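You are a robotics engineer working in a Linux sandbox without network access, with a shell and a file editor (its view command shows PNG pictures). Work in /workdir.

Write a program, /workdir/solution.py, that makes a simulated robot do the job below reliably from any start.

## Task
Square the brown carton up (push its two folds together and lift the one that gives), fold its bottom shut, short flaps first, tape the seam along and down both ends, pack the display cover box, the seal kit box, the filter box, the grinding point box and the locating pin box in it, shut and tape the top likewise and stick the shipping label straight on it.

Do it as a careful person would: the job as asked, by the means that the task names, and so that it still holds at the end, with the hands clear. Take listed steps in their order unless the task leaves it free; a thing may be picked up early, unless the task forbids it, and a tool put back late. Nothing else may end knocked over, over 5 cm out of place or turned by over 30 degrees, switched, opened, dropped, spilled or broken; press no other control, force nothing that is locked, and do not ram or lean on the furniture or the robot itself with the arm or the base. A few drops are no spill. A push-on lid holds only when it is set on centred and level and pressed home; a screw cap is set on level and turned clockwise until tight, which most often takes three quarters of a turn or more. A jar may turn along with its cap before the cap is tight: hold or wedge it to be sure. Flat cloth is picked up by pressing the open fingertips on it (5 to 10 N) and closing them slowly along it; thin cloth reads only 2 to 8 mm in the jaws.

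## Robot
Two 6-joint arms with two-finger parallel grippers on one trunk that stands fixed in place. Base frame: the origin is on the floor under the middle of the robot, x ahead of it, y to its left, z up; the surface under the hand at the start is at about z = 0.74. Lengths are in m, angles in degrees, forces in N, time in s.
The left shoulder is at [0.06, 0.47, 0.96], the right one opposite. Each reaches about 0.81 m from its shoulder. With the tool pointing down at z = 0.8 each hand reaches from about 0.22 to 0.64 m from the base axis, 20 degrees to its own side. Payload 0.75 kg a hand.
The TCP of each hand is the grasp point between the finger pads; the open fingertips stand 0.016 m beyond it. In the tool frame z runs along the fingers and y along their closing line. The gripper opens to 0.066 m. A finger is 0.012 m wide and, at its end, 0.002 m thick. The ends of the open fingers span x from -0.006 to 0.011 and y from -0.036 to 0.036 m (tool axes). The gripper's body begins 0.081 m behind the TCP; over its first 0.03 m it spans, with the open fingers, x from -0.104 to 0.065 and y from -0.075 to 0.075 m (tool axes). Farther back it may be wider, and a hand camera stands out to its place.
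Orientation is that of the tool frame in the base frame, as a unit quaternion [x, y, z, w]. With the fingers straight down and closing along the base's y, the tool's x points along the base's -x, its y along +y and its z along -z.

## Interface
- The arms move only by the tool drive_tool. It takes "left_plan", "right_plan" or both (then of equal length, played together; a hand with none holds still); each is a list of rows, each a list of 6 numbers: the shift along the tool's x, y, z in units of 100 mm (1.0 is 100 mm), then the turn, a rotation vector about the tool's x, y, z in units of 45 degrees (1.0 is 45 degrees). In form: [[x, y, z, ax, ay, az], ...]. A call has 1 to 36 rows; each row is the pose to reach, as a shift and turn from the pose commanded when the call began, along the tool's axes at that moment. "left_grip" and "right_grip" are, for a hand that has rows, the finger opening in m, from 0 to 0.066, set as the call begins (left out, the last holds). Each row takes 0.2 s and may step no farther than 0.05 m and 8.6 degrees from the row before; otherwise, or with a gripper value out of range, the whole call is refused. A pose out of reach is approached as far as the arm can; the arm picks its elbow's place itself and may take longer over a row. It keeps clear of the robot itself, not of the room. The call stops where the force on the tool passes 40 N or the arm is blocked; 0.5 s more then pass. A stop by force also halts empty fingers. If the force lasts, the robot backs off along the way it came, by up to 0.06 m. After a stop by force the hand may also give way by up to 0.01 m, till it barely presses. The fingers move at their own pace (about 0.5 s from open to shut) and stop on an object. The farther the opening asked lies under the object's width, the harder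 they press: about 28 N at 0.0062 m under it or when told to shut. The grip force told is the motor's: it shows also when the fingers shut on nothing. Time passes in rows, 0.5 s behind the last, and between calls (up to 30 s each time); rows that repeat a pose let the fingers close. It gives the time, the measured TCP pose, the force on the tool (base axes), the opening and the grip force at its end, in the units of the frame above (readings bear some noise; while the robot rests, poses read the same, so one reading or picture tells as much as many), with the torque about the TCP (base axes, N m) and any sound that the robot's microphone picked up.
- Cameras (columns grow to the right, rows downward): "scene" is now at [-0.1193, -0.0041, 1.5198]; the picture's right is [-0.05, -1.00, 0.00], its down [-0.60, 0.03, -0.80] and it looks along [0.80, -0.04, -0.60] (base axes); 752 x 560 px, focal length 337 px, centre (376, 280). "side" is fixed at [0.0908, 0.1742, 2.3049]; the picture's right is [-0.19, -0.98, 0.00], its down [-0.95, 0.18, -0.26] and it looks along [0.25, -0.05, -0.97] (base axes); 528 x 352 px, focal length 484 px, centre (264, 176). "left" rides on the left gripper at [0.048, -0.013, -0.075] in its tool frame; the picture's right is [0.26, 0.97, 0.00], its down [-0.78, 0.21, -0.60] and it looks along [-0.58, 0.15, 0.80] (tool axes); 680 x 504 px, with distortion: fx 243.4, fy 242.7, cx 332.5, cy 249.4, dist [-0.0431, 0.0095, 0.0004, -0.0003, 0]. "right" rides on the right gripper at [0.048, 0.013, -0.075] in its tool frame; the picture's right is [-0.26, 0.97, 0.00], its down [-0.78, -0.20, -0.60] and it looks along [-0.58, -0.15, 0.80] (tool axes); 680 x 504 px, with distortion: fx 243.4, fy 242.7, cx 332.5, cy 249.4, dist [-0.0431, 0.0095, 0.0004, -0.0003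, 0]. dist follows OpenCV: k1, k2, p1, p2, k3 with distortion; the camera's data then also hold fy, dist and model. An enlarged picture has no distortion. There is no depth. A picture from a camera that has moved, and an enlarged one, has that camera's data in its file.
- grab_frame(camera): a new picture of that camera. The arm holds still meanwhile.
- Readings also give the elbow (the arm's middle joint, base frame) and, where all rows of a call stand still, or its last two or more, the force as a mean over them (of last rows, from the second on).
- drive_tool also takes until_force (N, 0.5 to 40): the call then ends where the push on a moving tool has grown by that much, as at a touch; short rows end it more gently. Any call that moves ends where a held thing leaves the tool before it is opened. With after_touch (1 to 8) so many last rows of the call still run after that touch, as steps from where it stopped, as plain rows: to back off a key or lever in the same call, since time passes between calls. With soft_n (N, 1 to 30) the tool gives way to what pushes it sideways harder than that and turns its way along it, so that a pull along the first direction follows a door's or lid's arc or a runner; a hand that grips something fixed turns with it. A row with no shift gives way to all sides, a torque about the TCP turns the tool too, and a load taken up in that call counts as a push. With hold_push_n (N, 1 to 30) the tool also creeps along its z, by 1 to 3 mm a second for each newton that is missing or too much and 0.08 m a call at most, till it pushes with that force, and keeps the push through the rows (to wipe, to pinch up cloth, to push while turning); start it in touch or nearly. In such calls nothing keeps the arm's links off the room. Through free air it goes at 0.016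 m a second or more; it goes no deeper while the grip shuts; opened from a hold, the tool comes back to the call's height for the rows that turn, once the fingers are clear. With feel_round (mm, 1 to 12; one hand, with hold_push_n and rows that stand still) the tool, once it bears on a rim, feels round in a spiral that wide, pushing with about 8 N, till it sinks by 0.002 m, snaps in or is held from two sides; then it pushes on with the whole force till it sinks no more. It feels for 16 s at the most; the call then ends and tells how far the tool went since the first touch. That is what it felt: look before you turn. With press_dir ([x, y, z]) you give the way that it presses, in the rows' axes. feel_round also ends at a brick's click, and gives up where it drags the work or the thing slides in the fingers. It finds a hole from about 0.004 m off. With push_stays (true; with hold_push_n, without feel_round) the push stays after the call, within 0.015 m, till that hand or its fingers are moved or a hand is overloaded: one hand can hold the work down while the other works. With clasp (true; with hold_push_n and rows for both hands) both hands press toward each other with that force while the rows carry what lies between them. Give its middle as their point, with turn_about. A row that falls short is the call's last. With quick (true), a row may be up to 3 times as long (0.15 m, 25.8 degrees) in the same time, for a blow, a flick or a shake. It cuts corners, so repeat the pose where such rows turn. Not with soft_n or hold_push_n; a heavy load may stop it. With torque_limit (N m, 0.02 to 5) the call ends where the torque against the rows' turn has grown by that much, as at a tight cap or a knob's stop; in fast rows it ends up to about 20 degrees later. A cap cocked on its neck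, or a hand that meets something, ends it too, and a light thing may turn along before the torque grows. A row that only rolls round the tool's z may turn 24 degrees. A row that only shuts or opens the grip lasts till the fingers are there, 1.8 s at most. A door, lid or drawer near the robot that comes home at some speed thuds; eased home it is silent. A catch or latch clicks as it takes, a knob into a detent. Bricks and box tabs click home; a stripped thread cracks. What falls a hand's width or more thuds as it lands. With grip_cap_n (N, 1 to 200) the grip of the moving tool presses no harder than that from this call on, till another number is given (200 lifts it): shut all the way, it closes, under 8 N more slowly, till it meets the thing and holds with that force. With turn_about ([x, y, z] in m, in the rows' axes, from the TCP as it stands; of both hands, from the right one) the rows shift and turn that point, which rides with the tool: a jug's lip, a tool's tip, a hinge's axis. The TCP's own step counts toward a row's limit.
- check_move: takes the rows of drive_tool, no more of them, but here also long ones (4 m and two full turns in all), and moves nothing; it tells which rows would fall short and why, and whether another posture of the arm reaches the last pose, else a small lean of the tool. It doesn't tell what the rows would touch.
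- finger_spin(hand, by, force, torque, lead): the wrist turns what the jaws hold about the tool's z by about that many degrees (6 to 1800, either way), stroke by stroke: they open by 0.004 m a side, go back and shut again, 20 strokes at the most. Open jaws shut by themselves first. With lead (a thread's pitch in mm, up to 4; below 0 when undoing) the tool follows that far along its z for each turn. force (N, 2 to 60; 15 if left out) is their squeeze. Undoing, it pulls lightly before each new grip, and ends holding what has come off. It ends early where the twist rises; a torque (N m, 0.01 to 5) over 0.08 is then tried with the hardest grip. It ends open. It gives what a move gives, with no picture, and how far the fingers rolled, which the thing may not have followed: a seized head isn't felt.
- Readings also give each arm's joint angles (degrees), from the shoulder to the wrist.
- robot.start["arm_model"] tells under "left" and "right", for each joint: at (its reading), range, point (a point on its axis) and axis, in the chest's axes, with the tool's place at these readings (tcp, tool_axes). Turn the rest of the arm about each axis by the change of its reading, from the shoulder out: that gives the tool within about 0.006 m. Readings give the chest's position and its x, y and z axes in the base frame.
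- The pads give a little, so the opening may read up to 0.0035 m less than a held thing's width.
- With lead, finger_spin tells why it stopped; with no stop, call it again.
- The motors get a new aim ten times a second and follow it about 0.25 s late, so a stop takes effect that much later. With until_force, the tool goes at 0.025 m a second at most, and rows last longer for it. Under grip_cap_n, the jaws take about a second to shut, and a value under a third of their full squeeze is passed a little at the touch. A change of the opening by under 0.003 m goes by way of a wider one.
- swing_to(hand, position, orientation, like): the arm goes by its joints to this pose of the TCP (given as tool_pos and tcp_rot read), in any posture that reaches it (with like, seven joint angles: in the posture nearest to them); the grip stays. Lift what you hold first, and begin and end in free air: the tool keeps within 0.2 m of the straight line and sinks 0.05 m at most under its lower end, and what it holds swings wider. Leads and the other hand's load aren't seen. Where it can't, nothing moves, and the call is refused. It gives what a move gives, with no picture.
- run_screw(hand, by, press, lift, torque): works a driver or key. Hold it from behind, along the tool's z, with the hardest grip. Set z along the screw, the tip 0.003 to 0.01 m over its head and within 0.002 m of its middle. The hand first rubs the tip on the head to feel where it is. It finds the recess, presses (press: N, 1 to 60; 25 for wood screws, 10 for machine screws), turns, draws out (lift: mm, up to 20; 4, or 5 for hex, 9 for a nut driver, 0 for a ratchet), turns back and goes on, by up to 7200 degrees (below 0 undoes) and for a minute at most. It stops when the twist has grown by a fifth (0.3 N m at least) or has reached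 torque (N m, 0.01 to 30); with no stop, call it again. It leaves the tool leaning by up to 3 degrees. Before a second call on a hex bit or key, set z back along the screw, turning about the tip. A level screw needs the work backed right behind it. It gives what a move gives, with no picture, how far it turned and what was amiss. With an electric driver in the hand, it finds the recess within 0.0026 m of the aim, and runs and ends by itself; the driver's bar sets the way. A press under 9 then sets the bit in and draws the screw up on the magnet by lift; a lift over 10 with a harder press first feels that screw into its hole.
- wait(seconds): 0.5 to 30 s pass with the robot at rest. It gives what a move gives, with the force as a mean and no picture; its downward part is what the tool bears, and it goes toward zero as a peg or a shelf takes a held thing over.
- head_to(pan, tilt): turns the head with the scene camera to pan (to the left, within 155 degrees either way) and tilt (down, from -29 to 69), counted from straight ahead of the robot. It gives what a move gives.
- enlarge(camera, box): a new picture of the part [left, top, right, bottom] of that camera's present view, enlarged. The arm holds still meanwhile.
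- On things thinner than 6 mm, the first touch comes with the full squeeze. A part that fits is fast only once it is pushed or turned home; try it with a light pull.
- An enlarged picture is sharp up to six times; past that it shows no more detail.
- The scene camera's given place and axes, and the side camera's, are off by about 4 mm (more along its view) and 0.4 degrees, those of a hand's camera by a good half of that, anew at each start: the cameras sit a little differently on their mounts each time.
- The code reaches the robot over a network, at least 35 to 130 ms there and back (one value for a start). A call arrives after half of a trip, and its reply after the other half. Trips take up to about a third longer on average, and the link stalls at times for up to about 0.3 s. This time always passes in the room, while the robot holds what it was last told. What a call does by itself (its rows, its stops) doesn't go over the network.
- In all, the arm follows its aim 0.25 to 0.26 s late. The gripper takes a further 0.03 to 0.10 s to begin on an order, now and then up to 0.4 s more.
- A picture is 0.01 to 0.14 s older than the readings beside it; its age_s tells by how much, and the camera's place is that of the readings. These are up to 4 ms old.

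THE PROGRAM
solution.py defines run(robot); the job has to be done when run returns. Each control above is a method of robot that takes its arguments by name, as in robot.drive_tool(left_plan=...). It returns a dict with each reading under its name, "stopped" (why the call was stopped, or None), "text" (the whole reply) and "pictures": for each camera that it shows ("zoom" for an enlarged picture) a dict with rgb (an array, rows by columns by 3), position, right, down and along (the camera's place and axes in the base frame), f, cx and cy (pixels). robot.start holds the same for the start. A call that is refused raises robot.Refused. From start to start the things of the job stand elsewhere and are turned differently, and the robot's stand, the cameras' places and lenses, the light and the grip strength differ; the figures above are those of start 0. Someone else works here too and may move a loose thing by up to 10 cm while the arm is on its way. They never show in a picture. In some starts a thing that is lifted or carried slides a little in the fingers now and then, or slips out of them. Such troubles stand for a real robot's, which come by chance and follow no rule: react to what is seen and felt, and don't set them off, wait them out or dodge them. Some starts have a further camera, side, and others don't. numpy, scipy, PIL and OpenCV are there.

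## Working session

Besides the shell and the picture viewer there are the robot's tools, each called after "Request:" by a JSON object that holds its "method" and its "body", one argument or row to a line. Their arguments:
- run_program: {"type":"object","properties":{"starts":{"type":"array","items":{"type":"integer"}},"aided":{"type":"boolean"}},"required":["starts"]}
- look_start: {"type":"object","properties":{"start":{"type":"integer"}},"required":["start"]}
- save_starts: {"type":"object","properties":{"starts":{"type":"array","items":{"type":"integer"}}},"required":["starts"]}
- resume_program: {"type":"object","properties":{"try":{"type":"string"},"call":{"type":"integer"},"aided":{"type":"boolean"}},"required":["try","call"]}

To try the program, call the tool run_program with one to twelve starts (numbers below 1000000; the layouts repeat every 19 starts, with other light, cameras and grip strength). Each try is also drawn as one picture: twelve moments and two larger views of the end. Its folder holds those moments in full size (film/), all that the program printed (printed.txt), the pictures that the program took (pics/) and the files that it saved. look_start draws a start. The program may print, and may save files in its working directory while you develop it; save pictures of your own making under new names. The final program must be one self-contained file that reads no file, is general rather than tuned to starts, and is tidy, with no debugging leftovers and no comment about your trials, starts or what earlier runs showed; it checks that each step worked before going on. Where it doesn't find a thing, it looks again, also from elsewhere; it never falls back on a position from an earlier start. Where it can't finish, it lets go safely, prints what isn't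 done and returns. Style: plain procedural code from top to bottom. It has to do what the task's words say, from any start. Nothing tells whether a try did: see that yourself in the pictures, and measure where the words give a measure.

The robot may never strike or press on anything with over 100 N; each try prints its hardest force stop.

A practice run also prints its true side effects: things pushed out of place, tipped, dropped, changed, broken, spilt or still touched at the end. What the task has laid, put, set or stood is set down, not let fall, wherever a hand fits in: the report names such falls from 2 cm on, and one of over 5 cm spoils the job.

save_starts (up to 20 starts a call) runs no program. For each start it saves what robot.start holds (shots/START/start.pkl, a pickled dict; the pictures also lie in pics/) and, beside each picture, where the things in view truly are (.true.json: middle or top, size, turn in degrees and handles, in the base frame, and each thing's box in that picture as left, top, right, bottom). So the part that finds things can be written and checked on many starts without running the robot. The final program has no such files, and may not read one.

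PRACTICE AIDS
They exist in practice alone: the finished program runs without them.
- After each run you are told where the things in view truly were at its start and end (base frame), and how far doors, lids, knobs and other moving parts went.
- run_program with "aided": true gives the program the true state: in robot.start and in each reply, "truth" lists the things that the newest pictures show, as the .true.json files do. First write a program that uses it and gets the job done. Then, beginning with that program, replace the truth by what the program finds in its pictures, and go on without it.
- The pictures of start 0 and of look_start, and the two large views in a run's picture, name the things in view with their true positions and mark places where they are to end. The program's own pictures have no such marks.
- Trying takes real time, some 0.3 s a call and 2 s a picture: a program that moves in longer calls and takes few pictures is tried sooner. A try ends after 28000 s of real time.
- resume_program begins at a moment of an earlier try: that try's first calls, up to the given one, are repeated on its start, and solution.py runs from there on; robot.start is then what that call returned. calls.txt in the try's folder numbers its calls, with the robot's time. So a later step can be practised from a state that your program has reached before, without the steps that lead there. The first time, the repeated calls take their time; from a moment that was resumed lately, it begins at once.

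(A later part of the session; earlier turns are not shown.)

View /tmp/m0.png

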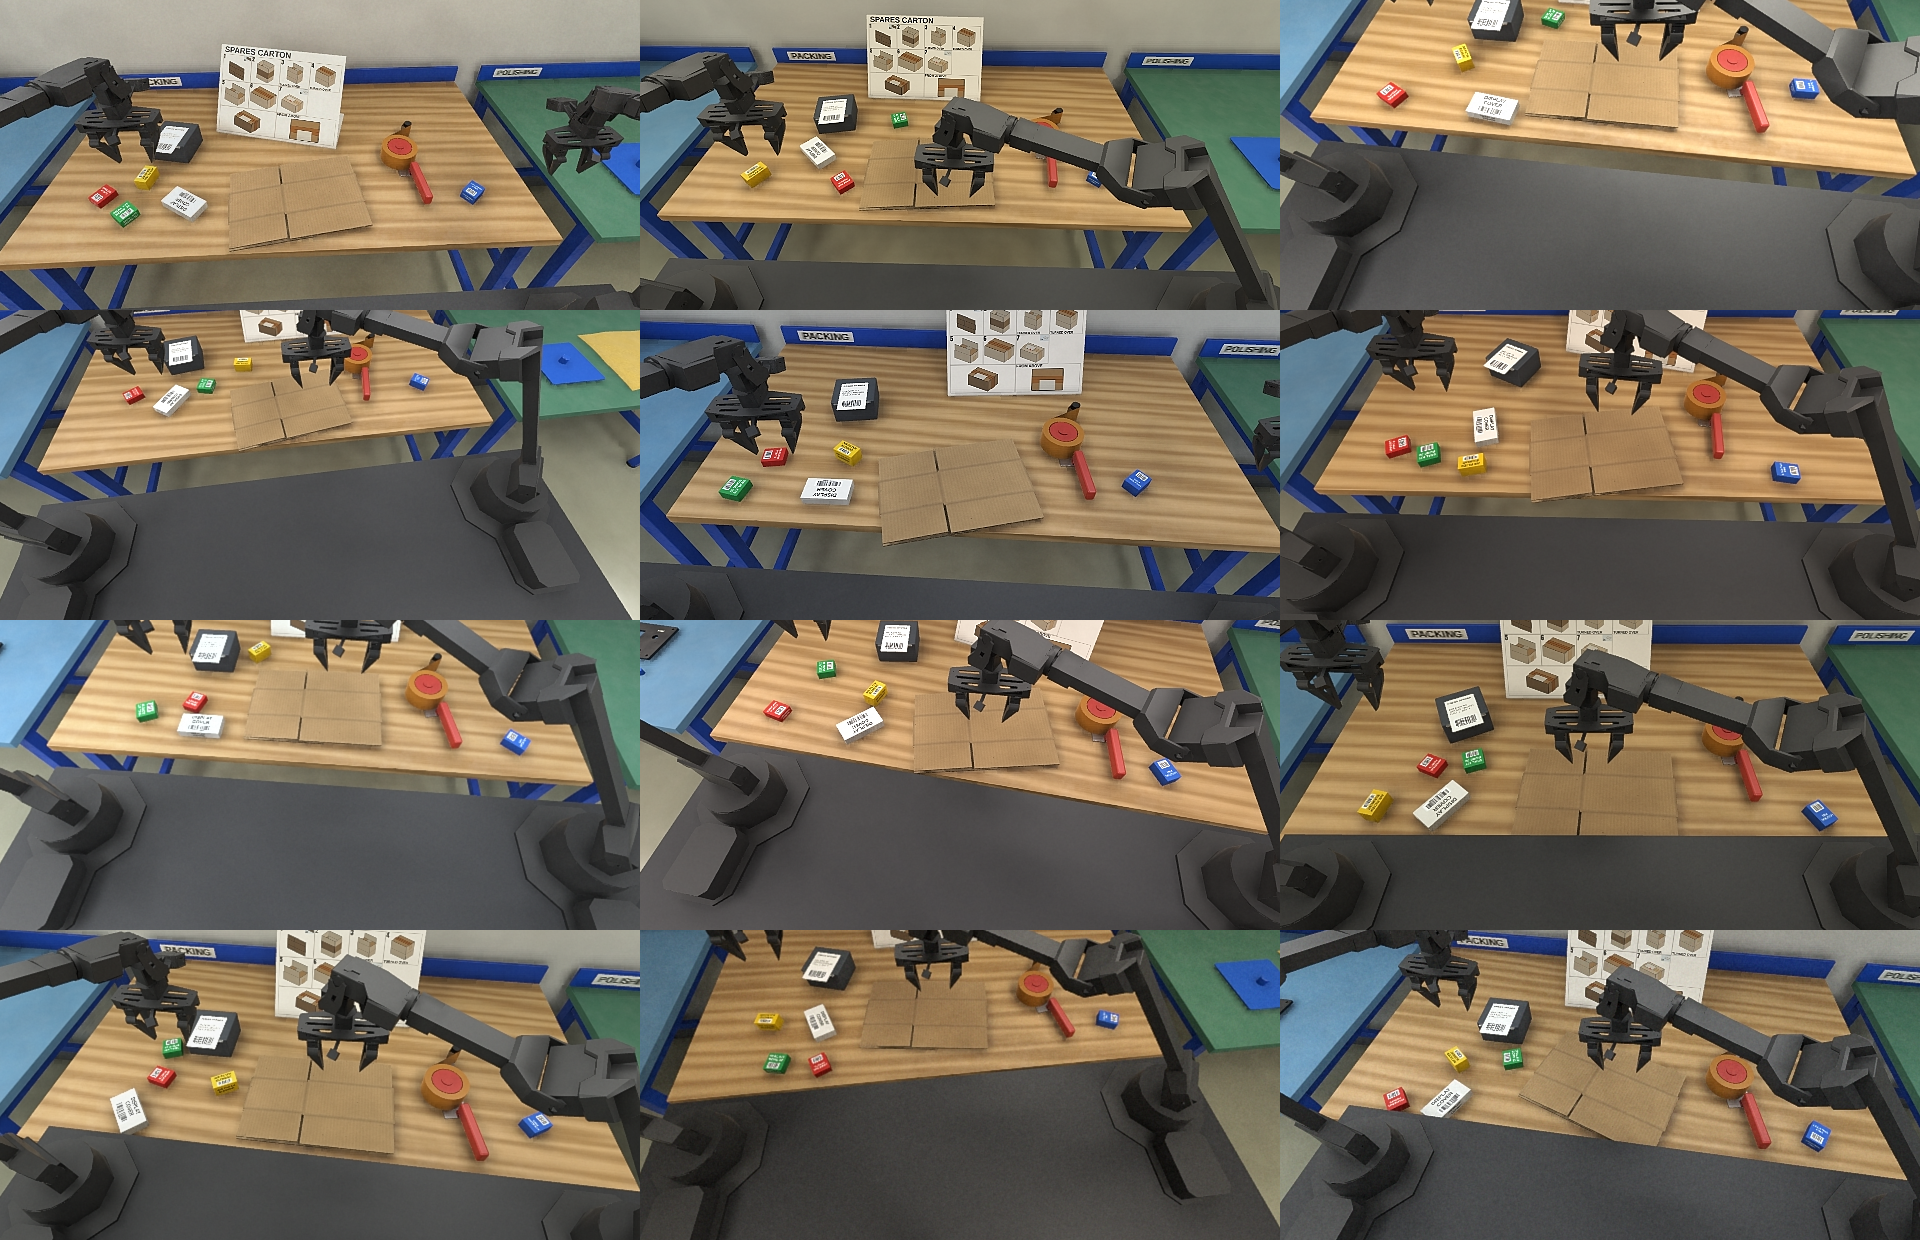

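```bash
cd /workdir; cat > solution.py <<'EOF'
def run(robot):
    for box in ([270,205,415,320],[275,225,345,280],[335,225,410,285],[275,250,345,312],[335,260,410,320],[420,280,520,380],[205,280,275,340],[280,320,450,430]):
        r=robot.enlarge(camera="scene",box=box)
        print(r["text"])
        print({k:v for k,v in r["pictures"]["zoom"].items() if k!="rgb"}, r["pictures"]["zoom"]["rgb"].shape)
    r=robot.enlarge(camera="side",box=[330,70,430,180])
    r=robot.enlarge(camera="side",box=[180,20,330,120])
    print(r.keys())
    print(robot.start.get("truth"))
EOF
```

```text
(no output)
```

Request:
{"method": "run_program", "body": {
  "starts": [0],
  "aided": true
}}

```text
start 0: the program ran to its end; ended at 1 s after 10 calls; force stops 0; side effects: none; picture: runs/002_start0/film.png
truly, at the start (base frame, m): brown carton middle [0.477, 0.098, 0.742], turned -82.0 degrees; display cover box middle [0.477, 0.328, 0.752], turned 59.0 degrees; brown carton inside top [0.433, 0.092, 0.818], turned -82.0 degrees; seal kit box middle [0.451, 0.477, 0.752], turned -38.0 degrees; filter box middle [0.571, 0.459, 0.758], turned 168.0 degrees; grinding point box middle [0.515, 0.562, 0.751], turned -122.0 degrees; locating pin box middle [0.475, -0.473, 0.754], turned -141.0 degrees; shipping label middle [0.674, 0.413, 0.815], turned -101.0 degrees; brown carton left bottom flap middle [0.388, 0.121, 0.748], turned to 0.0 degrees (shut 90.0, open 0.0); brown carton left wall middle [0.472, 0.133, 0.748], turned to 2.0 degrees (shut 90.0, open 0.0); brown carton left top flap middle [0.557, 0.144, 0.748], turned to 0.0 degrees (shut 90.0, open 0.0); brown carton front bottom flap middle [0.389, 0.086, 0.742], turned to 0.0 degrees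 (shut 90.0, open 0.0); label feeder middle [0.7, 0.407, 0.777], turned -101.0 degrees; brown carton front top flap middle [0.565, 0.11, 0.742], turned to 0.0 degrees (shut 90.0, open 0.0); red tape gun middle [0.593, -0.31, 0.769], turned 3.0 degrees
truly, at the end (base frame, m): brown carton middle [0.477, 0.098, 0.742], turned -82.0 degrees; display cover box middle [0.477, 0.328, 0.752], turned 59.0 degrees; brown carton inside top [0.433, 0.092, 0.818], turned -82.0 degrees; seal kit box middle [0.451, 0.477, 0.752], turned -38.0 degrees; filter box middle [0.571, 0.459, 0.758], turned 168.0 degrees; grinding point box middle [0.515, 0.562, 0.751], turned -122.0 degrees; locating pin box middle [0.475, -0.473, 0.754], turned -141.0 degrees; shipping label middle [0.674, 0.413, 0.815], turned -101.0 degrees; brown carton left bottom flap middle [0.388, 0.121, 0.748], turned to 0.0 degrees (shut 90.0, open 0.0); brown carton left wall middle [0.472, 0.133, 0.748], turned to 2.0 degrees (shut 90.0, open 0.0); brown carton left top flap middle [0.557, 0.144, 0.748], turned to 0.0 degrees (shut 90.0, open 0.0); brown carton front bottom flap middle [0.389, 0.086, 0.742], turned to 0.0 degrees (shut 90.0, open 0.0); label feeder middle [0.7, 0.407, 0.777], turned -101.0 degrees; brown carton front top flap middle [0.565, 0.11, 0.742], turned to 0.0 degrees (shut 90.0, open 0.0); red tape gun middle [0.593, -0.31, 0.769], turned 3.0 degrees
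truly, parts that move: brown carton left bottom flap turns from 90 (shut) to 0 (open) degrees: 0 at the start, 0 to 0 on the way, 0 at the end; brown carton left wall turns from 90 (shut) to 0 (open) degrees: 2 at the start, 2 to 2 on the way, 2 at the end; brown carton left top flap turns from 90 (shut) to 0 (open) degrees: 0 at the start, 0 to 0 on the way, 0 at the end; brown carton front bottom flap turns from 90 (shut) to 0 (open) degrees: 0 at the start, 0 to 0 on the way, 0 at the end; brown carton front top flap turns from 90 (shut) to 0 (open) degrees: 0 at the start, 0 to 0 on the way, 0 at the end
.477, 0.098, 0.742], 'size': [0.22, 0.101, 0.004], 'yaw': -82.0, 'tilt': 0, 'foot_top_z': [0.74, 0.743]}, {'name': 'display cover box', 'centre': [0.477, 0.328, 0.752], 'size': [0.11, 0.058, 0.024], 'yaw': 59.0, 'tilt': 0, 'foot_top_z': [0.74, 0.764]}, {'name': 'brown carton inside', 'top': [0.433, 0.092, 0.818], 'size': [0.208, 0.138], 'yaw': -82.0}, {'name': 'seal kit box', 'centre': [0.451, 0.477, 0.752], 'size': [0.05, 0.05, 0.025], 'yaw': -38.0, 'tilt': 0, 'foot_top_z': [0.74, 0.765]}, {'name': 'filter box', 'centre': [0.571, 0.459, 0.758], 'size': [0.06, 0.036, 0.036], 'yaw': 168.0, 'tilt': 0, 'foot_top_z': [0.74, 0.776]}, {'name': 'grinding point box', 'centre': [0.515, 0.562, 0.751], 'size': [0.045, 0.055, 0.022], 'yaw': -122.0, 'tilt': 0, 'foot_top_z': [0.74, 0.762]}, {'name': 'locating pin box', 'centre': [0.475, -0.473, 0.754], 'size': [0.04, 0.055, 0.028], 'yaw': -141.0, 'tilt': 0, 'foot_top_z': [0.74, 0.768]}, {'name': 'shipping label', 'centre': [0.674, 0.413, 0.815], 'size': [0.076, 0.114, 0.0], 'yaw': -101.0, 'tilt': 0, 'foot_top_z': [0.814, 0.816]}, {'name': 'brown carton left bottom flap', 'centre': [0.388, 0.121, 0.748], 'handles': [[0.362, 0.093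, 0.749]], 'moves': 'turns', 'axis': [0.14, -0.99, 0.03], 'pivot': [0.426, 0.126, 0.748], 'now': 0.0, 'shut_open': [90.0, 0.0]}, {'name': 'brown carton left wall', 'centre': [0.472, 0.133, 0.748], 'moves': 'turns', 'axis': [-0.99, -0.14, 0.0], 'pivot': [0.483, 0.058, 0.749], 'now': 2.0, 'shut_open': [90.0, 0.0]}, {'name': 'brown carton left top flap', 'centre': [0.557, 0.144, 0.748], 'handles': [[0.586, 0.148, 0.748]], 'moves': 'turns', 'axis': [-0.14, 0.99, -0.03], 'pivot': [0.519, 0.139, 0.748], 'now': 0.0, 'shut_open': [90.0, 0.0]}, {'name': 'brown carton front bottom flap', 'centre': [0.389, 0.086, 0.742], 'handles': [[0.355, 0.117, 0.742]], 'moves': 'turns', 'axis': [-0.14, 0.99, 0.0], 'pivot': [0.427, 0.091, 0.742], 'now': 0.0, 'shut_open': [90.0, 0.0]}, {'name': 'label feeder', 'centre': [0.7, 0.407, 0.777], 'size': [0.12, 0.118, 0.075], 'yaw': -101.0, 'tilt': 0, 'foot_top_z': [0.74, 0.815]}, {'name': 'brown carton front top flap', 'centre': [0.565, 0.11, 0.742], 'handles': [[0.595, 0.114, 0.742]], 'moves': 'turns', 'axis': [0.14, -0.99, 0.0], 'pivot': [0.527, 0.105, 0.742], 'now': 0.0, 'shut_open': [90.0, 0.0]}, {'name': 'red tape gun', 'centre': [0.593, -0.31, 0.769], 'size': [0.307, 0.125, 0.058], 'yaw': 3.0, 'tilt': 0, 'foot_top_z': [0.74, 0.798], 'handles': [[0.501, -0.332, 0.769]]}]
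```

```bash
cd /workdir; ls -R runs/002_start0 | head -70; head -c 2500 runs/002_start0/printed.txt; cat runs/002_start0/calls.txt
```

```text
runs/002_start0:
calls.txt
film
film.png
pics
printed.txt
solution.py

runs/002_start0/film:
00_0s.png
01_0s.png
02_0s.png
03_0s.png
04_0s.png
05_0s.png
06_1s.png
07_1s.png
08_1s.png
09_1s.png
10_1s.png
11_1s.png

runs/002_start0/pics:
000_left.json
000_left.png
000_right.json
000_right.png
000_scene.json
000_scene.png
000_side.json
000_side.png
001_zoom.json
001_zoom.png
002_zoom.json
002_zoom.png
003_zoom.json
003_zoom.png
004_zoom.json
004_zoom.png
005_zoom.json
005_zoom.png
006_zoom.json
006_zoom.png
007_zoom.json
007_zoom.png
008_zoom.json
008_zoom.png
009_zoom.json
009_zoom.png
010_zoom.json
010_zoom.png
4.87 times; it has an f, cx and cy of its own
{'position': array([-0.1193, -0.0041,  1.5198]), 'right': array([-0.0467, -0.9989,  0.    ]), 'down': array([-0.6037,  0.0282, -0.7967]), 'along': array([ 0.7958, -0.0372, -0.6044]), 'f': 1642.3, 'cx': 539.1, 'cy': 365.2, 'age_s': 0.025} (560, 752, 3)
10.18 times; it has an f, cx and cy of its own
{'position': array([-0.1193, -0.0041,  1.5198]), 'right': array([-0.0467, -0.9989,  0.    ]), 'down': array([-0.6037,  0.0282, -0.7967]), 'along': array([ 0.7958, -0.0372, -0.6044]), 'f': 3434.0, 'cx': 1048.0, 'cy': 560.0, 'age_s': 0.028} (560, 752, 3)
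9.33 times; it has an f, cx and cy of its own
{'position': array([-0.1193, -0.0041,  1.5198]), 'right': array([-0.0467, -0.9989,  0.    ]), 'down': array([-0.6038,  0.0282, -0.7967]), 'along': array([ 0.7958, -0.0372, -0.6044]), 'f': 3147.8, 'cx': 408.7, 'cy': 513.3, 'age_s': 0.032} (560, 752, 3)
9.03 times; it has an f, cx and cy of its own
{'position': array([-0.1193, -0.0041,  1.5198]), 'right': array([-0.0467, -0.9989,  0.    ]), 'down': array([-0.6037,  0.0282, -0.7967]), 'along': array([ 0.7958, -0.0372, -0.6044]), 'f': 3046.3, 'cx': 972.1, 'cy': 271.0, 'age_s': 0.045} (560, 752, 3)
9.33 times; it has an f, cx and cy of its own
{'position': array([-0.1193, -0.0041,  1.5198]), 'right': array([-0.0467, -0.9989,  0.    ]), 'down': array([-0.6037,  0.0282, -0.7967]), 'along': array([ 0.7958, -0.0372, -0.6044]), 'f': 3147.8, 'cx': 408.7, 'cy': 186.7, 'age_s': 0.049} (560, 752, 3)
5.60 times; it has an f, cx and cy of its own
{'position': array([-0.1193, -0.0041,  1.5198]), 'right': array([-0.0467, -0.9989,  0.    ]), 'down': array([-0.6037,  0.0282, -0.7967]), 'along': array([ 0.7958, -0.0372, -0.6044]), 'f': 1888.7, 'cx': -150.4, 'cy': 0.0, 'age_s': 0.029} (560, 752, 3)
9.33 times; it has an f, cx and cy of its own
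{'position': array([-0.1193, -0.0041,  1.5198]), 'right': array([-0.0467, -0.9989,  0.    ]), 'down': array([-0.6037,  0.0282, -0.7967]), 'along': array([ 0.7958, -0.0372, -0.6044]), 'f': 3147.8, 'cx': 1645.3, 'cy': 0.0, 'age_s': 0.033} (560, 752, 3)
4.42 times; it has an f, cx and cy of its own
{'position': array([-0.1193, -0.0041,  1.5198]), 'right': array([-0.0467, -0.9989,  0.    ]), 'down': array([-0.6037,  0.0282, -0.7967]), 'along': array([ 0.7958, -0.0372, -0.6044]), 'f': 1491.9, 'cx': 424.7, 'cy': -140.2, 'age_s': 0.023} (560, 752, 3)
dict_keys(['stopped', 'text', '3.52 times; it has an f, cx and cy of its own', 'truth', 'pictures'])
[{'name': 'bro1 0.1 s enlarge
2 0.2 s enlarge
3 0.2 s enlarge
4 0.3 s enlarge
5 0.4 s enlarge
6 0.5 s enlarge
7 0.5 s enlarge
8 0.6 s enlarge
9 0.7 s enlarge
10 0.8 s enlarge
```

View /workdir/runs/002_start0/pics/001_zoom.png

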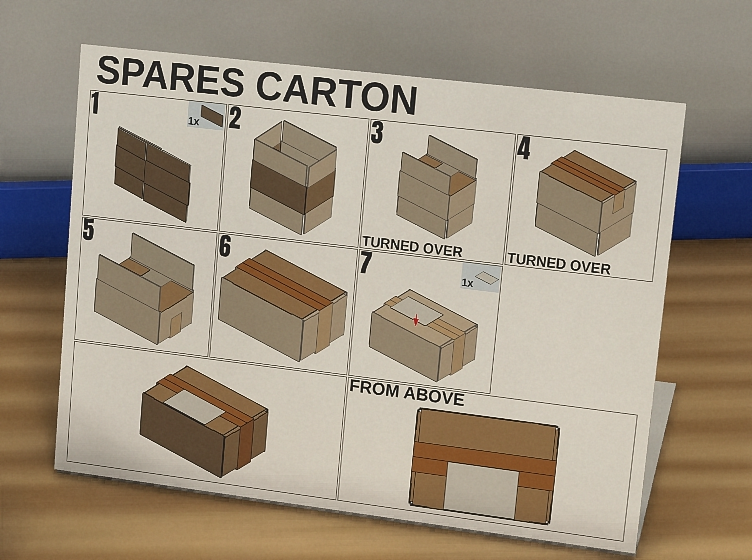

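```bash
cd /workdir; cat > /workdir/mont.py <<'EOF'
import sys
from PIL import Image
out=sys.argv[1]; n=int(sys.argv[2]); sc=float(sys.argv[3]); fs=sys.argv[4:]
ims=[Image.open(f).convert('RGB') for f in fs]
ims=[i.resize((int(i.width*sc),int(i.height*sc)),Image.LANCZOS) for i in ims]
W=max(i.width for i in ims);H=max(i.height for i in ims)
M=Image.new('RGB',(W*n,H*((len(ims)+n-1)//n)))
for i,im in enumerate(ims): M.paste(im,((i%n)*W,(i//n)*H))
M.save(out)
EOF
cd runs/002_start0/pics; python3 /workdir/mont.py /tmp/a.png 2 1 002_zoom.png 003_zoom.png 004_zoom.png 005_zoom.png;  python3 /workdir/mont.py /tmp/b.png 2 1 006_zoom.png 007_zoom.png 008_zoom.png 009_zoom.png
```

```text
(no output)
```

View /tmp/a.png

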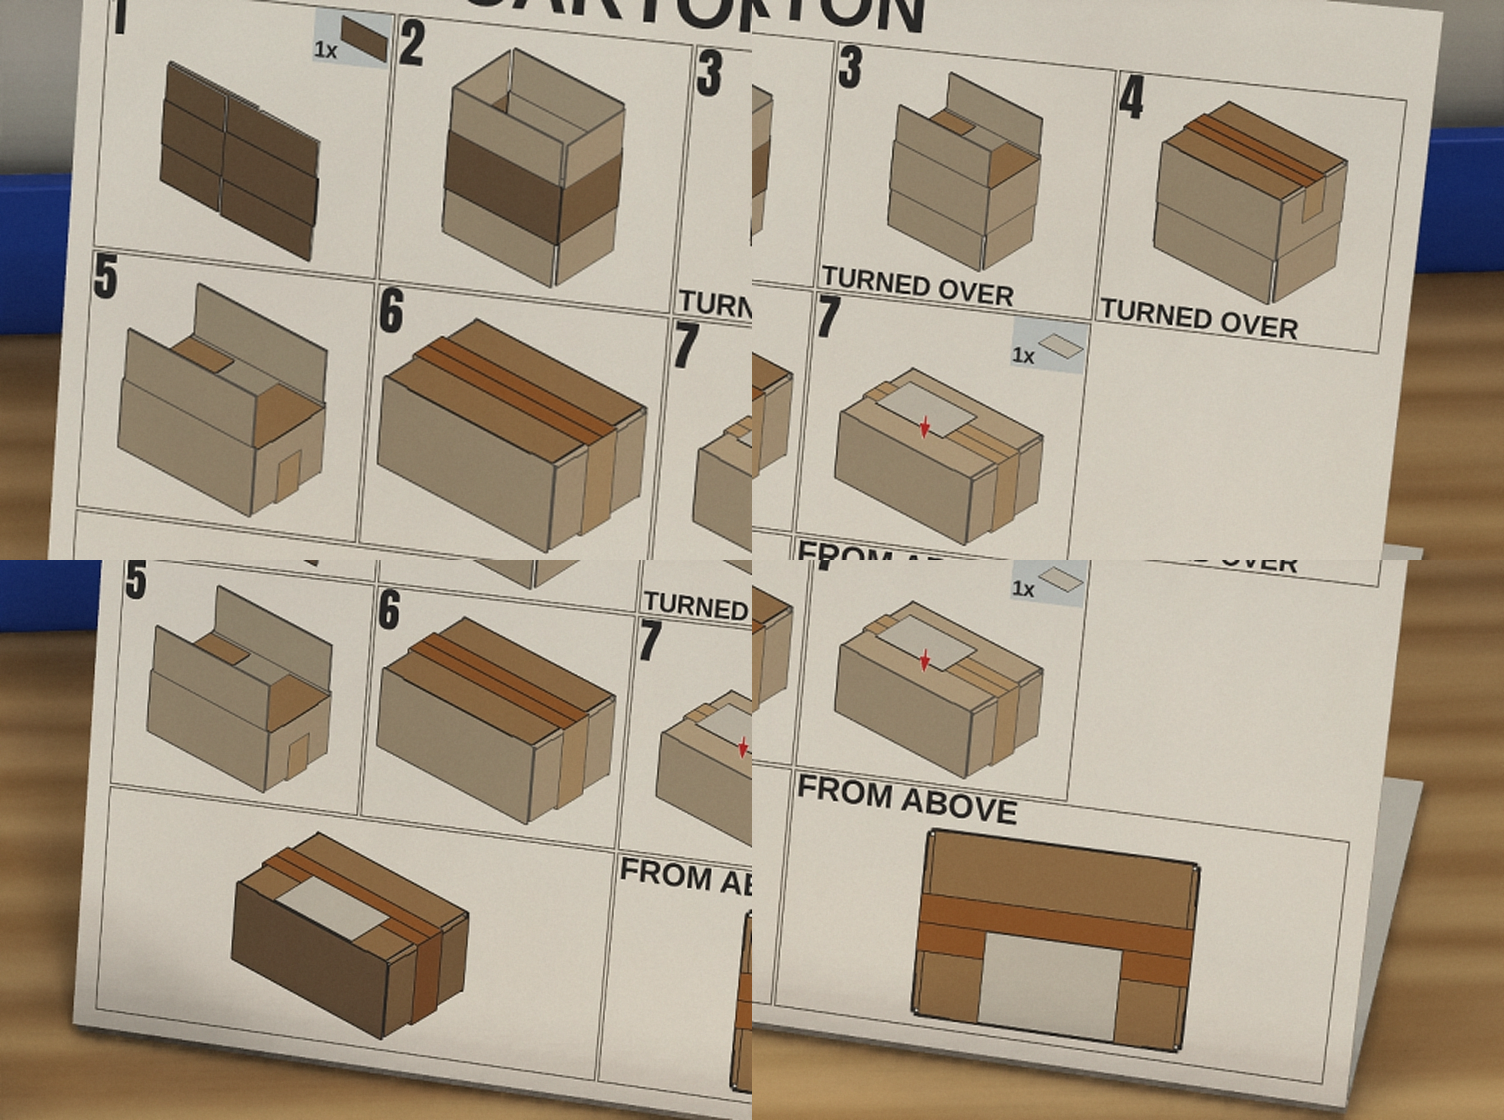

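View /tmp/b.png

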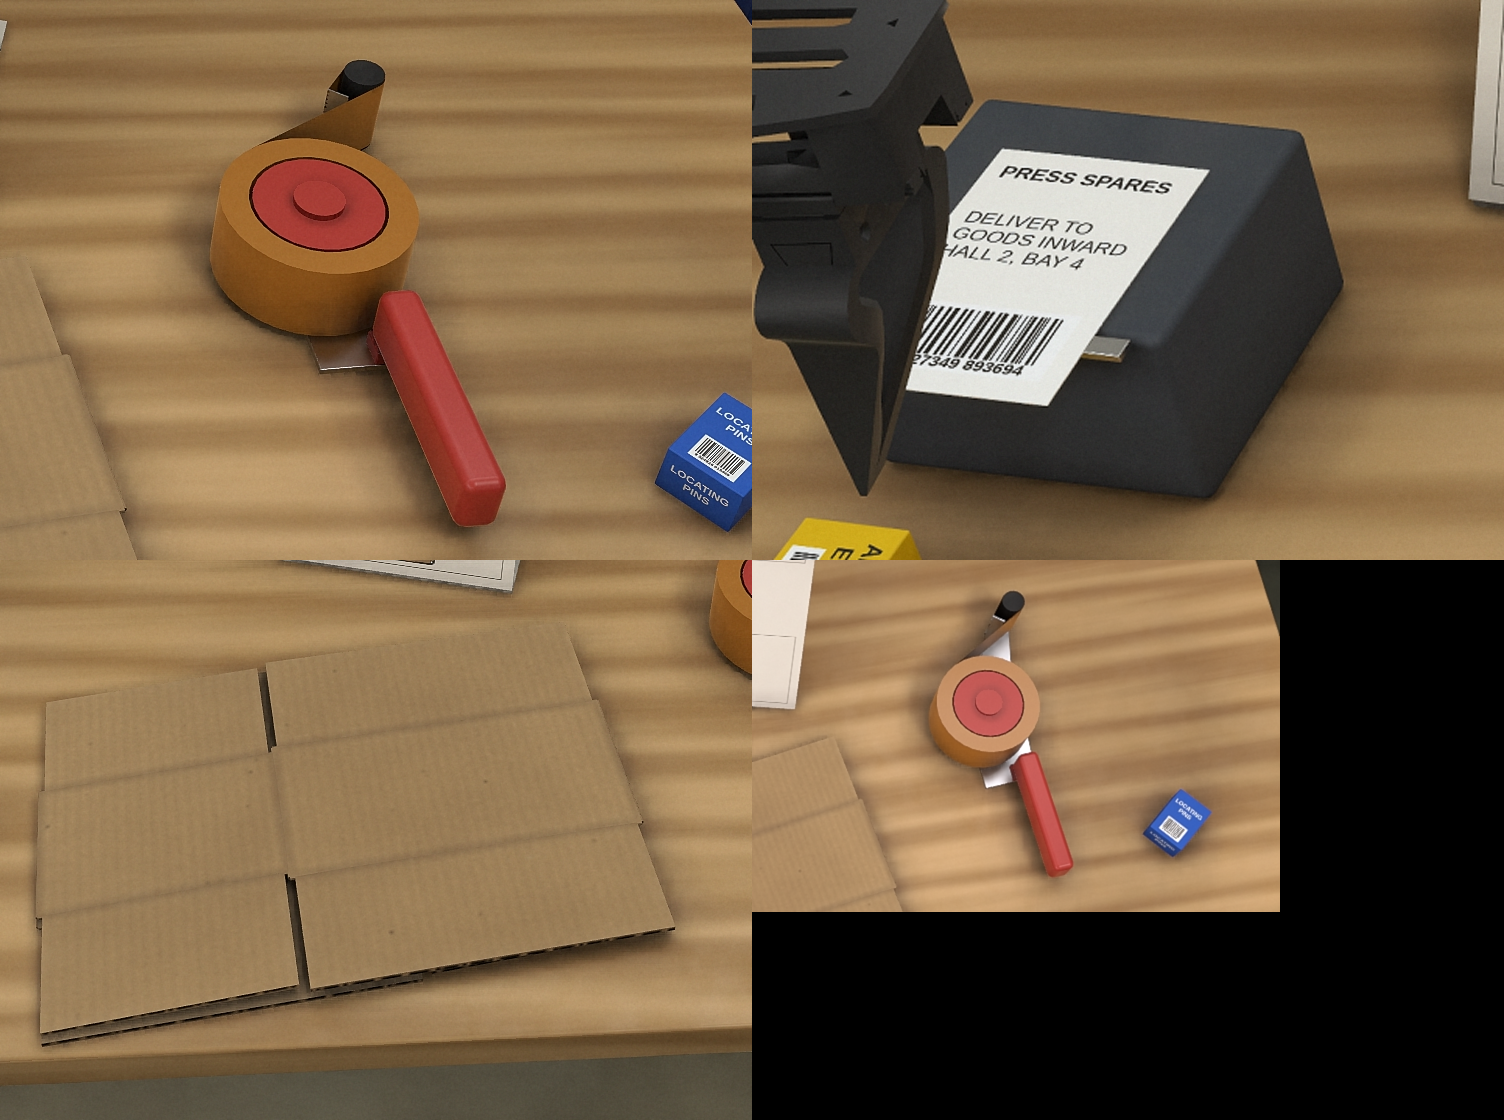

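View /workdir/runs/002_start0/film.png

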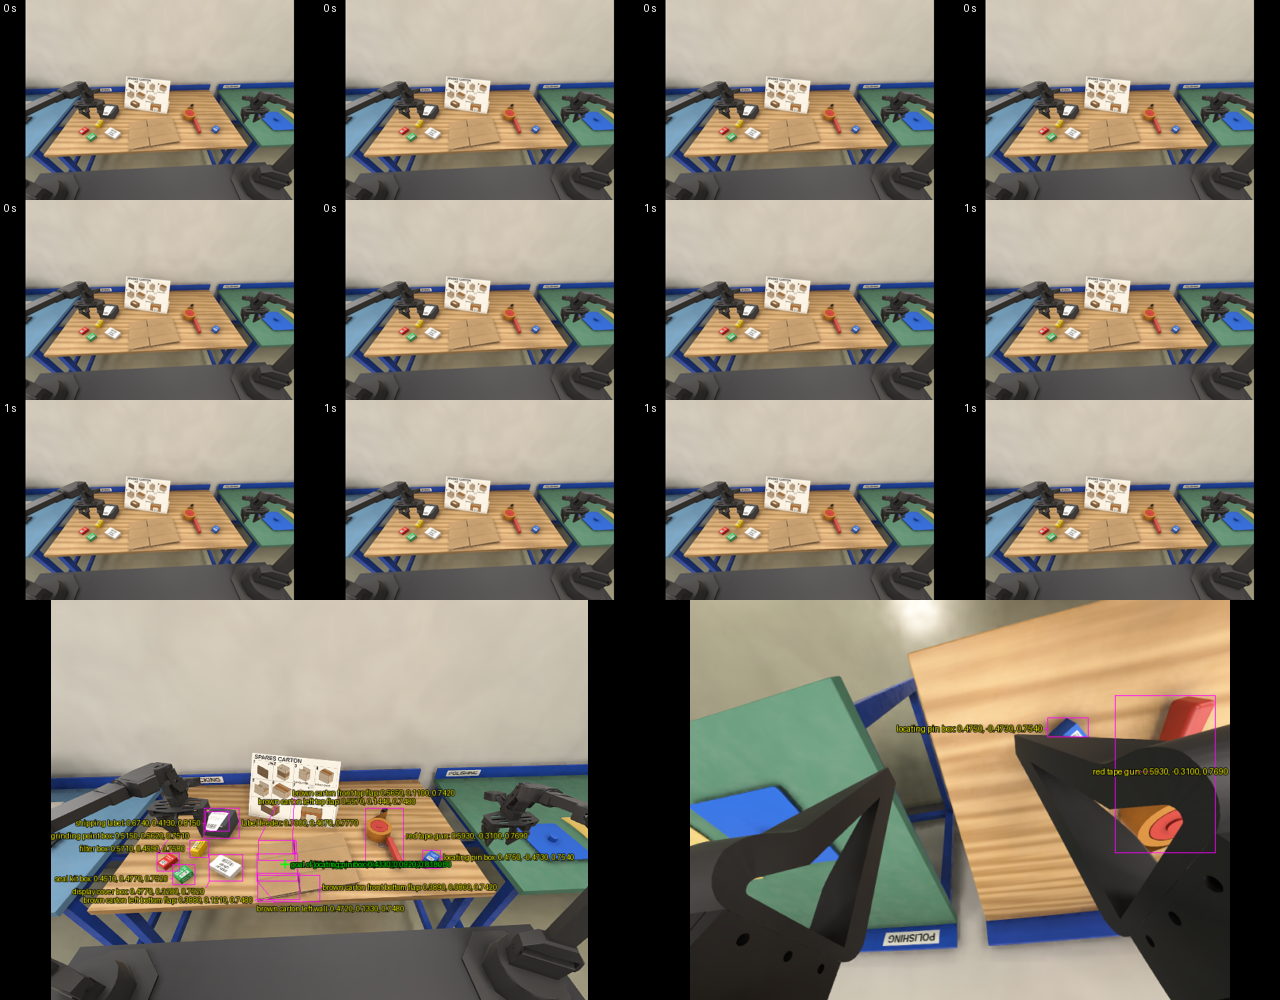

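```bash
mkdir -p /workdir/dev; cd /workdir; cat > dev/lib0.py <<'EOF'
import numpy as np, time
from scipy.spatial.transform import Rotation as Rot, Slerp
np.set_printoptions(precision=4, suppress=True, linewidth=200)
A=lambda *a: np.array(a,float)
def unit(v): v=np.asarray(v,float); return v/np.linalg.norm(v)
def frame(z,y=None,x=None):
    z=unit(z)
    if y is not None:
        y=np.asarray(y,float); y=unit(y-z*(y@z)); x=np.cross(y,z)
    else:
        x=np.asarray(x,float); x=unit(x-z*(x@z)); y=np.cross(z,x)
    return np.column_stack([x,y,z])
def rot(axis,deg): return Rot.from_rotvec(unit(axis)*np.radians(deg)).as_matrix()
S={}
def init(robot):
    S['robot']=robot; S['last']=robot.start
    S['cmd']={h:meas(h) for h in ('left','right')}
def meas(h,r=None):
    r=r or S['last']
    return np.array(r[h+'_tool_pos']),Rot.from_quat(r[h+'_tcp_rot']).as_matrix()
def note(r):
    if 'left_tool_pos' in r or 'right_tool_pos' in r: S['last']={**S['last'],**r}
    return r
def interp(a,b,t):
    return a[0]+(b[0]-a[0])*t, a[1]@Rot.from_rotvec(Rot.from_matrix(a[1].T@b[1]).as_rotvec()*t).as_matrix()
def move(left=None,right=None,step=0.04,turn=8,**kw):
    ways={h:(w if isinstance(w,list) else [w]) for h,w in (('left',left),('right',right)) if w is not None}
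    n=max(len(w) for w in ways.values())
    for h in ways: ways[h]=[S['cmd'][h]]+ways[h]+[ways[h][-1]]*(n-len(ways[h]))
    rows={h:[] for h in ways}
    for i in range(n):
        k=1
        for w in ways.values():
            k=max(k,int(np.ceil(np.linalg.norm(w[i+1][0]-w[i][0])/step)),int(np.ceil(np.degrees(Rot.from_matrix(w[i][1].T@w[i+1][1]).magnitude())/turn)))
        for h,w in ways.items(): rows[h]+=[interp(w[i],w[i+1],(j+1)/k) for j in range(k)]
    N=len(next(iter(rows.values())))
    for s in range(0,N,36):
        args=dict(kw)
        for h in rows:
            p0,R0=S['cmd'][h]
            args[h+'_plan']=[[float(v) for v in np.r_[R0.T@(p-p0)*10,Rot.from_matrix(R0.T@R).as_rotvec()/np.radians(45)]] for p,R in rows[h][s:s+36]]
        r=note(S['robot'].drive_tool(**args))
        if r['stopped']:
            print('STOP',r['stopped'])
            for h in rows: S['cmd'][h]=meas(h)
            return r
        for h in rows: S['cmd'][h]=rows[h][s:s+36][-1]
    return r
def rep(tag=''):
    for h in ('left','right'):
        p,R=meas(h); c,C=S['cmd'][h]
        print(tag,h[0],'t',S['last']['time'],'pos',p,'err',(p-c)*1000,'rot',np.degrees(Rot.from_matrix(R@C.T).as_rotvec()).round(1),'F',S['last'][h+'_force'],'w',S['last'][h+'_grip_width'],'q',S['last'][h+'_joint angles'])
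EOF
cat > dev/e.py <<'EOF'
def run(robot):
    init(robot)
    D=frame([0,0,-1],y=[0,1,0])
    t=time.time()
    r=move(right=(A(0.5,-0.33,0.93),D))
    print(time.time()-t, r['text'], r.keys(), r['pictures'].keys()); rep()
    r=robot.grab_frame(camera='right'); print(time.time()-t,r['text'],r.keys())
    r=robot.check_move(right_plan=[[-5,0,0,0,0,0]]); print(r['text'],r.keys())
    r=robot.check_move(right_plan=[[-0.1,0,0,0,0,0]]); print(r['text'],r.keys())
    r=robot.head_to(pan=-20,tilt=48); print(r['text'],r.keys(), r['pictures'].keys())
    r=note(robot.swing_to(hand='right',position=[0.55,-0.42,0.9],orientation=list(Rot.from_matrix(rot([0,0,1],90)@D).as_quat()))); print(r['text'])
    S['cmd']['right']=(A(0.55,-0.42,0.9),rot([0,0,1],90)@D); rep()
    r=robot.grab_frame(camera='right')
    r=robot.grab_frame(camera='scene')
    r=move(right=(A(0.35,-0.35,0.9),D),right_grip=0); rep()
    r=move(right=(A(0.38,-0.38,0.72),D),until_force=8,step=0.02); print(r['text']); rep()
    r=move(right=S['cmd']['right']); print(r['text']); rep()
    r=robot.wait(seconds=1); print(r['text'])
EOF
cat dev/lib0.py dev/e.py > solution.py
```

```text
(no output)
```

Request:
{"method": "run_program", "body": {
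  "starts": [0]
}}

```text
start 0: the program ran to its end; ended at 18 s after 12 calls; force stops 0; side effects: none; picture: runs/003_start0/film.png
truly, at the start (base frame, m): brown carton middle [0.477, 0.098, 0.742], turned -82.0 degrees; display cover box middle [0.477, 0.328, 0.752], turned 59.0 degrees; brown carton inside top [0.433, 0.092, 0.818], turned -82.0 degrees; seal kit box middle [0.451, 0.477, 0.752], turned -38.0 degrees; filter box middle [0.571, 0.459, 0.758], turned 168.0 degrees; grinding point box middle [0.515, 0.562, 0.751], turned -122.0 degrees; locating pin box middle [0.475, -0.473, 0.754], turned -141.0 degrees; shipping label middle [0.674, 0.413, 0.815], turned -101.0 degrees; brown carton left bottom flap middle [0.388, 0.121, 0.748], turned to 0.0 degrees (shut 90.0, open 0.0); brown carton left wall middle [0.472, 0.133, 0.748], turned to 2.0 degrees (shut 90.0, open 0.0); brown carton left top flap middle [0.557, 0.144, 0.748], turned to 0.0 degrees (shut 90.0, open 0.0); brown carton front bottom flap middle [0.389, 0.086, 0.742], turned to 0.0 degrees (shut 90.0, open 0.0); label feeder middle [0.7, 0.407, 0.777], turned -101.0 degrees; brown carton front top flap middle [0.565, 0.11, 0.742], turned to 0.0 degrees (shut 90.0, open 0.0); red tape gun middle [0.593, -0.31, 0.769], turned 3.0 degrees
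truly, at the end (base frame, m): brown carton middle [0.477, 0.098, 0.742], turned -82.0 degrees; display cover box middle [0.477, 0.328, 0.752], turned 59.0 degrees; brown carton inside top [0.433, 0.092, 0.818], turned -82.0 degrees; seal kit box middle [0.451, 0.477, 0.752], turned -38.0 degrees; filter box middle [0.571, 0.459, 0.758], turned 168.0 degrees; grinding point box middle [0.515, 0.562, 0.751], turned -122.0 degrees; locating pin box middle [0.475, -0.473, 0.754], turned -141.0 degrees; shipping label middle [0.674, 0.413, 0.815], turned -101.0 degrees; red tape gun middle [0.593, -0.31, 0.769], turned 3.0 degrees; brown carton back bottom flap middle [0.41, -0.063, 0.751], turned to 0.0 degrees (shut 90.0, open 0.0); brown carton right wall middle [0.503, -0.086, 0.744], turned to 2.0 degrees (shut 90.0, open 0.0); brown carton back wall middle [0.498, -0.051, 0.751], turned to 178.0 degrees (shut 90.0, open 0.0); brown carton left bottom flap middle [0.388, 0.121, 0.748], turned to 0.0 degrees (shut 90.0, open 0.0); brown carton left wall middle [0.472, 0.133, 0.748], turned to 2.0 degrees (shut 90.0, open 0.0); brown carton right top flap middle [0.587, -0.074, 0.744], turned to -0.0 degrees (shut 90.0, open 0.0); brown carton left top flap middle [0.557, 0.144, 0.748], turned to 0.0 degrees (shut 90.0, open 0.0)
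truly, parts that move: brown carton left bottom flap turns from 90 (shut) to 0 (open) degrees: 0 at the start, 0 to 0 on the way, 0 at the end; brown carton left wall turns from 90 (shut) to 0 (open) degrees: 2 at the start, 2 to 2 on the way, 2 at the end; brown carton left top flap turns from 90 (shut) to 0 (open) degrees: 0 at the start, 0 to 0 on the way, 0 at the end; brown carton front bottom flap turns from 90 (shut) to 0 (open) degrees: 0 at the start, 0 to 0 on the way, 0 at the end; brown carton front top flap turns from 90 (shut) to 0 (open) degrees: 0 at the start, 0 to 0 on the way, 0 at the end; brown carton back wall turns from 90 (shut) to 0 (open) degrees: 178 at the start, 178 to 178 on the way, 178 at the end; brown carton back bottom flap turns from 90 (shut) to 0 (open) degrees: 0 at the start, 0 to 0 on the way, 0 at the end; brown carton back top flap turns from 90 (shut) to 0 (open) degrees: 0 at the start, 0 to 0 on the way, 0 at the end
0.0], [0.0, 1.0, 0.0], [0.0, 0.0, 1.0]]
head pan, tilt: [-20.0, 48.1]
stopped in row 9 (right hand): the force on the tool changed by as much as was asked; the commanded pose now lies on the row's line, as far along as the tool got
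 l t 15.8 pos [0.4001 0.3477 1.0186] err [ 0.2 -0.2  0.5] rot [0. 0. 0.] F [-1.0, 1.3, 0.4] w 0.0659 q [19.7, 1.6, 0.0, 96.0, 0.1, 83.6, 19.6]
 r t 15.8 pos [ 0.3685 -0.3741  0.7563] err [0. 0. 0.] rot [0. 0. 0.] F [-0.4, 0.0, -0.4] w 0.0 q [17.1, 22.9, 0.0, 126.2, 0.5, 31.8, 16.6]
time: 16.6
left_tool_pos: [0.4001, 0.3477, 1.0186]
left_tcp_rot: [0.001, 1.0, 0.003, -0.01]
left_force: [-1.2, 0.7, 0.3]
left_mean force: [-0.96, 0.33, -0.44]
left_ft_torque: [0.04, -0.05, 0.01]
left_grip_width: 0.0659
left_finger_force: 0.1
left_joint angles: [19.7, 1.6, 0.0, 96.0, 0.1, 83.6, 19.6]
left_elbow: [0.1239, 0.447, 1.2582]
right_tool_pos: [0.3681, -0.3742, 0.7564]
right_tcp_rot: [-0.001, 1.0, 0.0, -0.008]
right_force: [-0.4, 1.1, 0.0]
right_mean force: [-0.98, 0.32, -0.54]
right_ft_torque: [0.04, -0.05, -0.02]
right_grip_width: 0.0
right_finger_force: 21.7
right_joint angles: [17.1, 22.9, 0.0, 126.2, 0.5, 31.9, 16.6]
right_elbow: [0.2241, -0.4191, 1.2132]
right joints allow a turn about the tool's z of: [160.0, -190.0]
chest position: [-0.0001, 0.0001, 0.9601]
chest axes: [[1.0, 0.0, 0.0], [0.0, 1.0, 0.0], [0.0, 0.0, 1.0]]
head pan, tilt: [-20.0, 48.1]
 l t 16.6 pos [0.4001 0.3477 1.0186] err [ 0.2 -0.2  0.5] rot [0. 0. 0.] F [-1.2, 0.7, 0.3] w 0.0659 q [19.7, 1.6, 0.0, 96.0, 0.1, 83.6, 19.6]
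 r t 16.6 pos [ 0.3681 -0.3742  0.7564] err [-0.4 -0.1  0.1] rot [-0.   0.1  0. ] F [-0.4, 1.1, 0.0] w 0.0 q [17.1, 22.9, 0.0, 126.2, 0.5, 31.9, 16.6]
time: 18.1
left_tool_pos: [0.4002, 0.3477, 1.0186]
left_tcp_rot: [0.001, 1.0, 0.003, -0.01]
left_force: [-1.0, 0.7, -0.4]
left_mean force: [-0.95, 0.25, -0.54]
left_ft_torque: [-0.01, -0.05, -0.01]
left_grip_width: 0.0659
left_finger_force: 0.1
left_joint angles: [19.7, 1.7, 0.0, 96.0, 0.1, 83.6, 19.6]
left_elbow: [0.1239, 0.447, 1.2582]
right_tool_pos: [0.3682, -0.3742, 0.7564]
right_tcp_rot: [-0.001, 1.0, 0.0, -0.008]
right_force: [-0.2, -0.3, -0.4]
right_mean force: [-1.0, 0.44, -0.43]
right_ft_torque: [0.02, -0.04, -0.05]
right_grip_width: 0.0
right_finger_force: 21.7
right_joint angles: [17.1, 22.9, 0.0, 126.1, 0.5, 31.9, 16.6]
right_elbow: [0.224, -0.4201, 1.213]
chest position: [-0.0001, 0.0001, 0.9601]
chest axes: [[1.0, 0.0, 0.0], [0.0, 1.0, 0.0], [0.0, 0.0, 1.0]]
head pan, tilt: [-20.0, 48.1]
```

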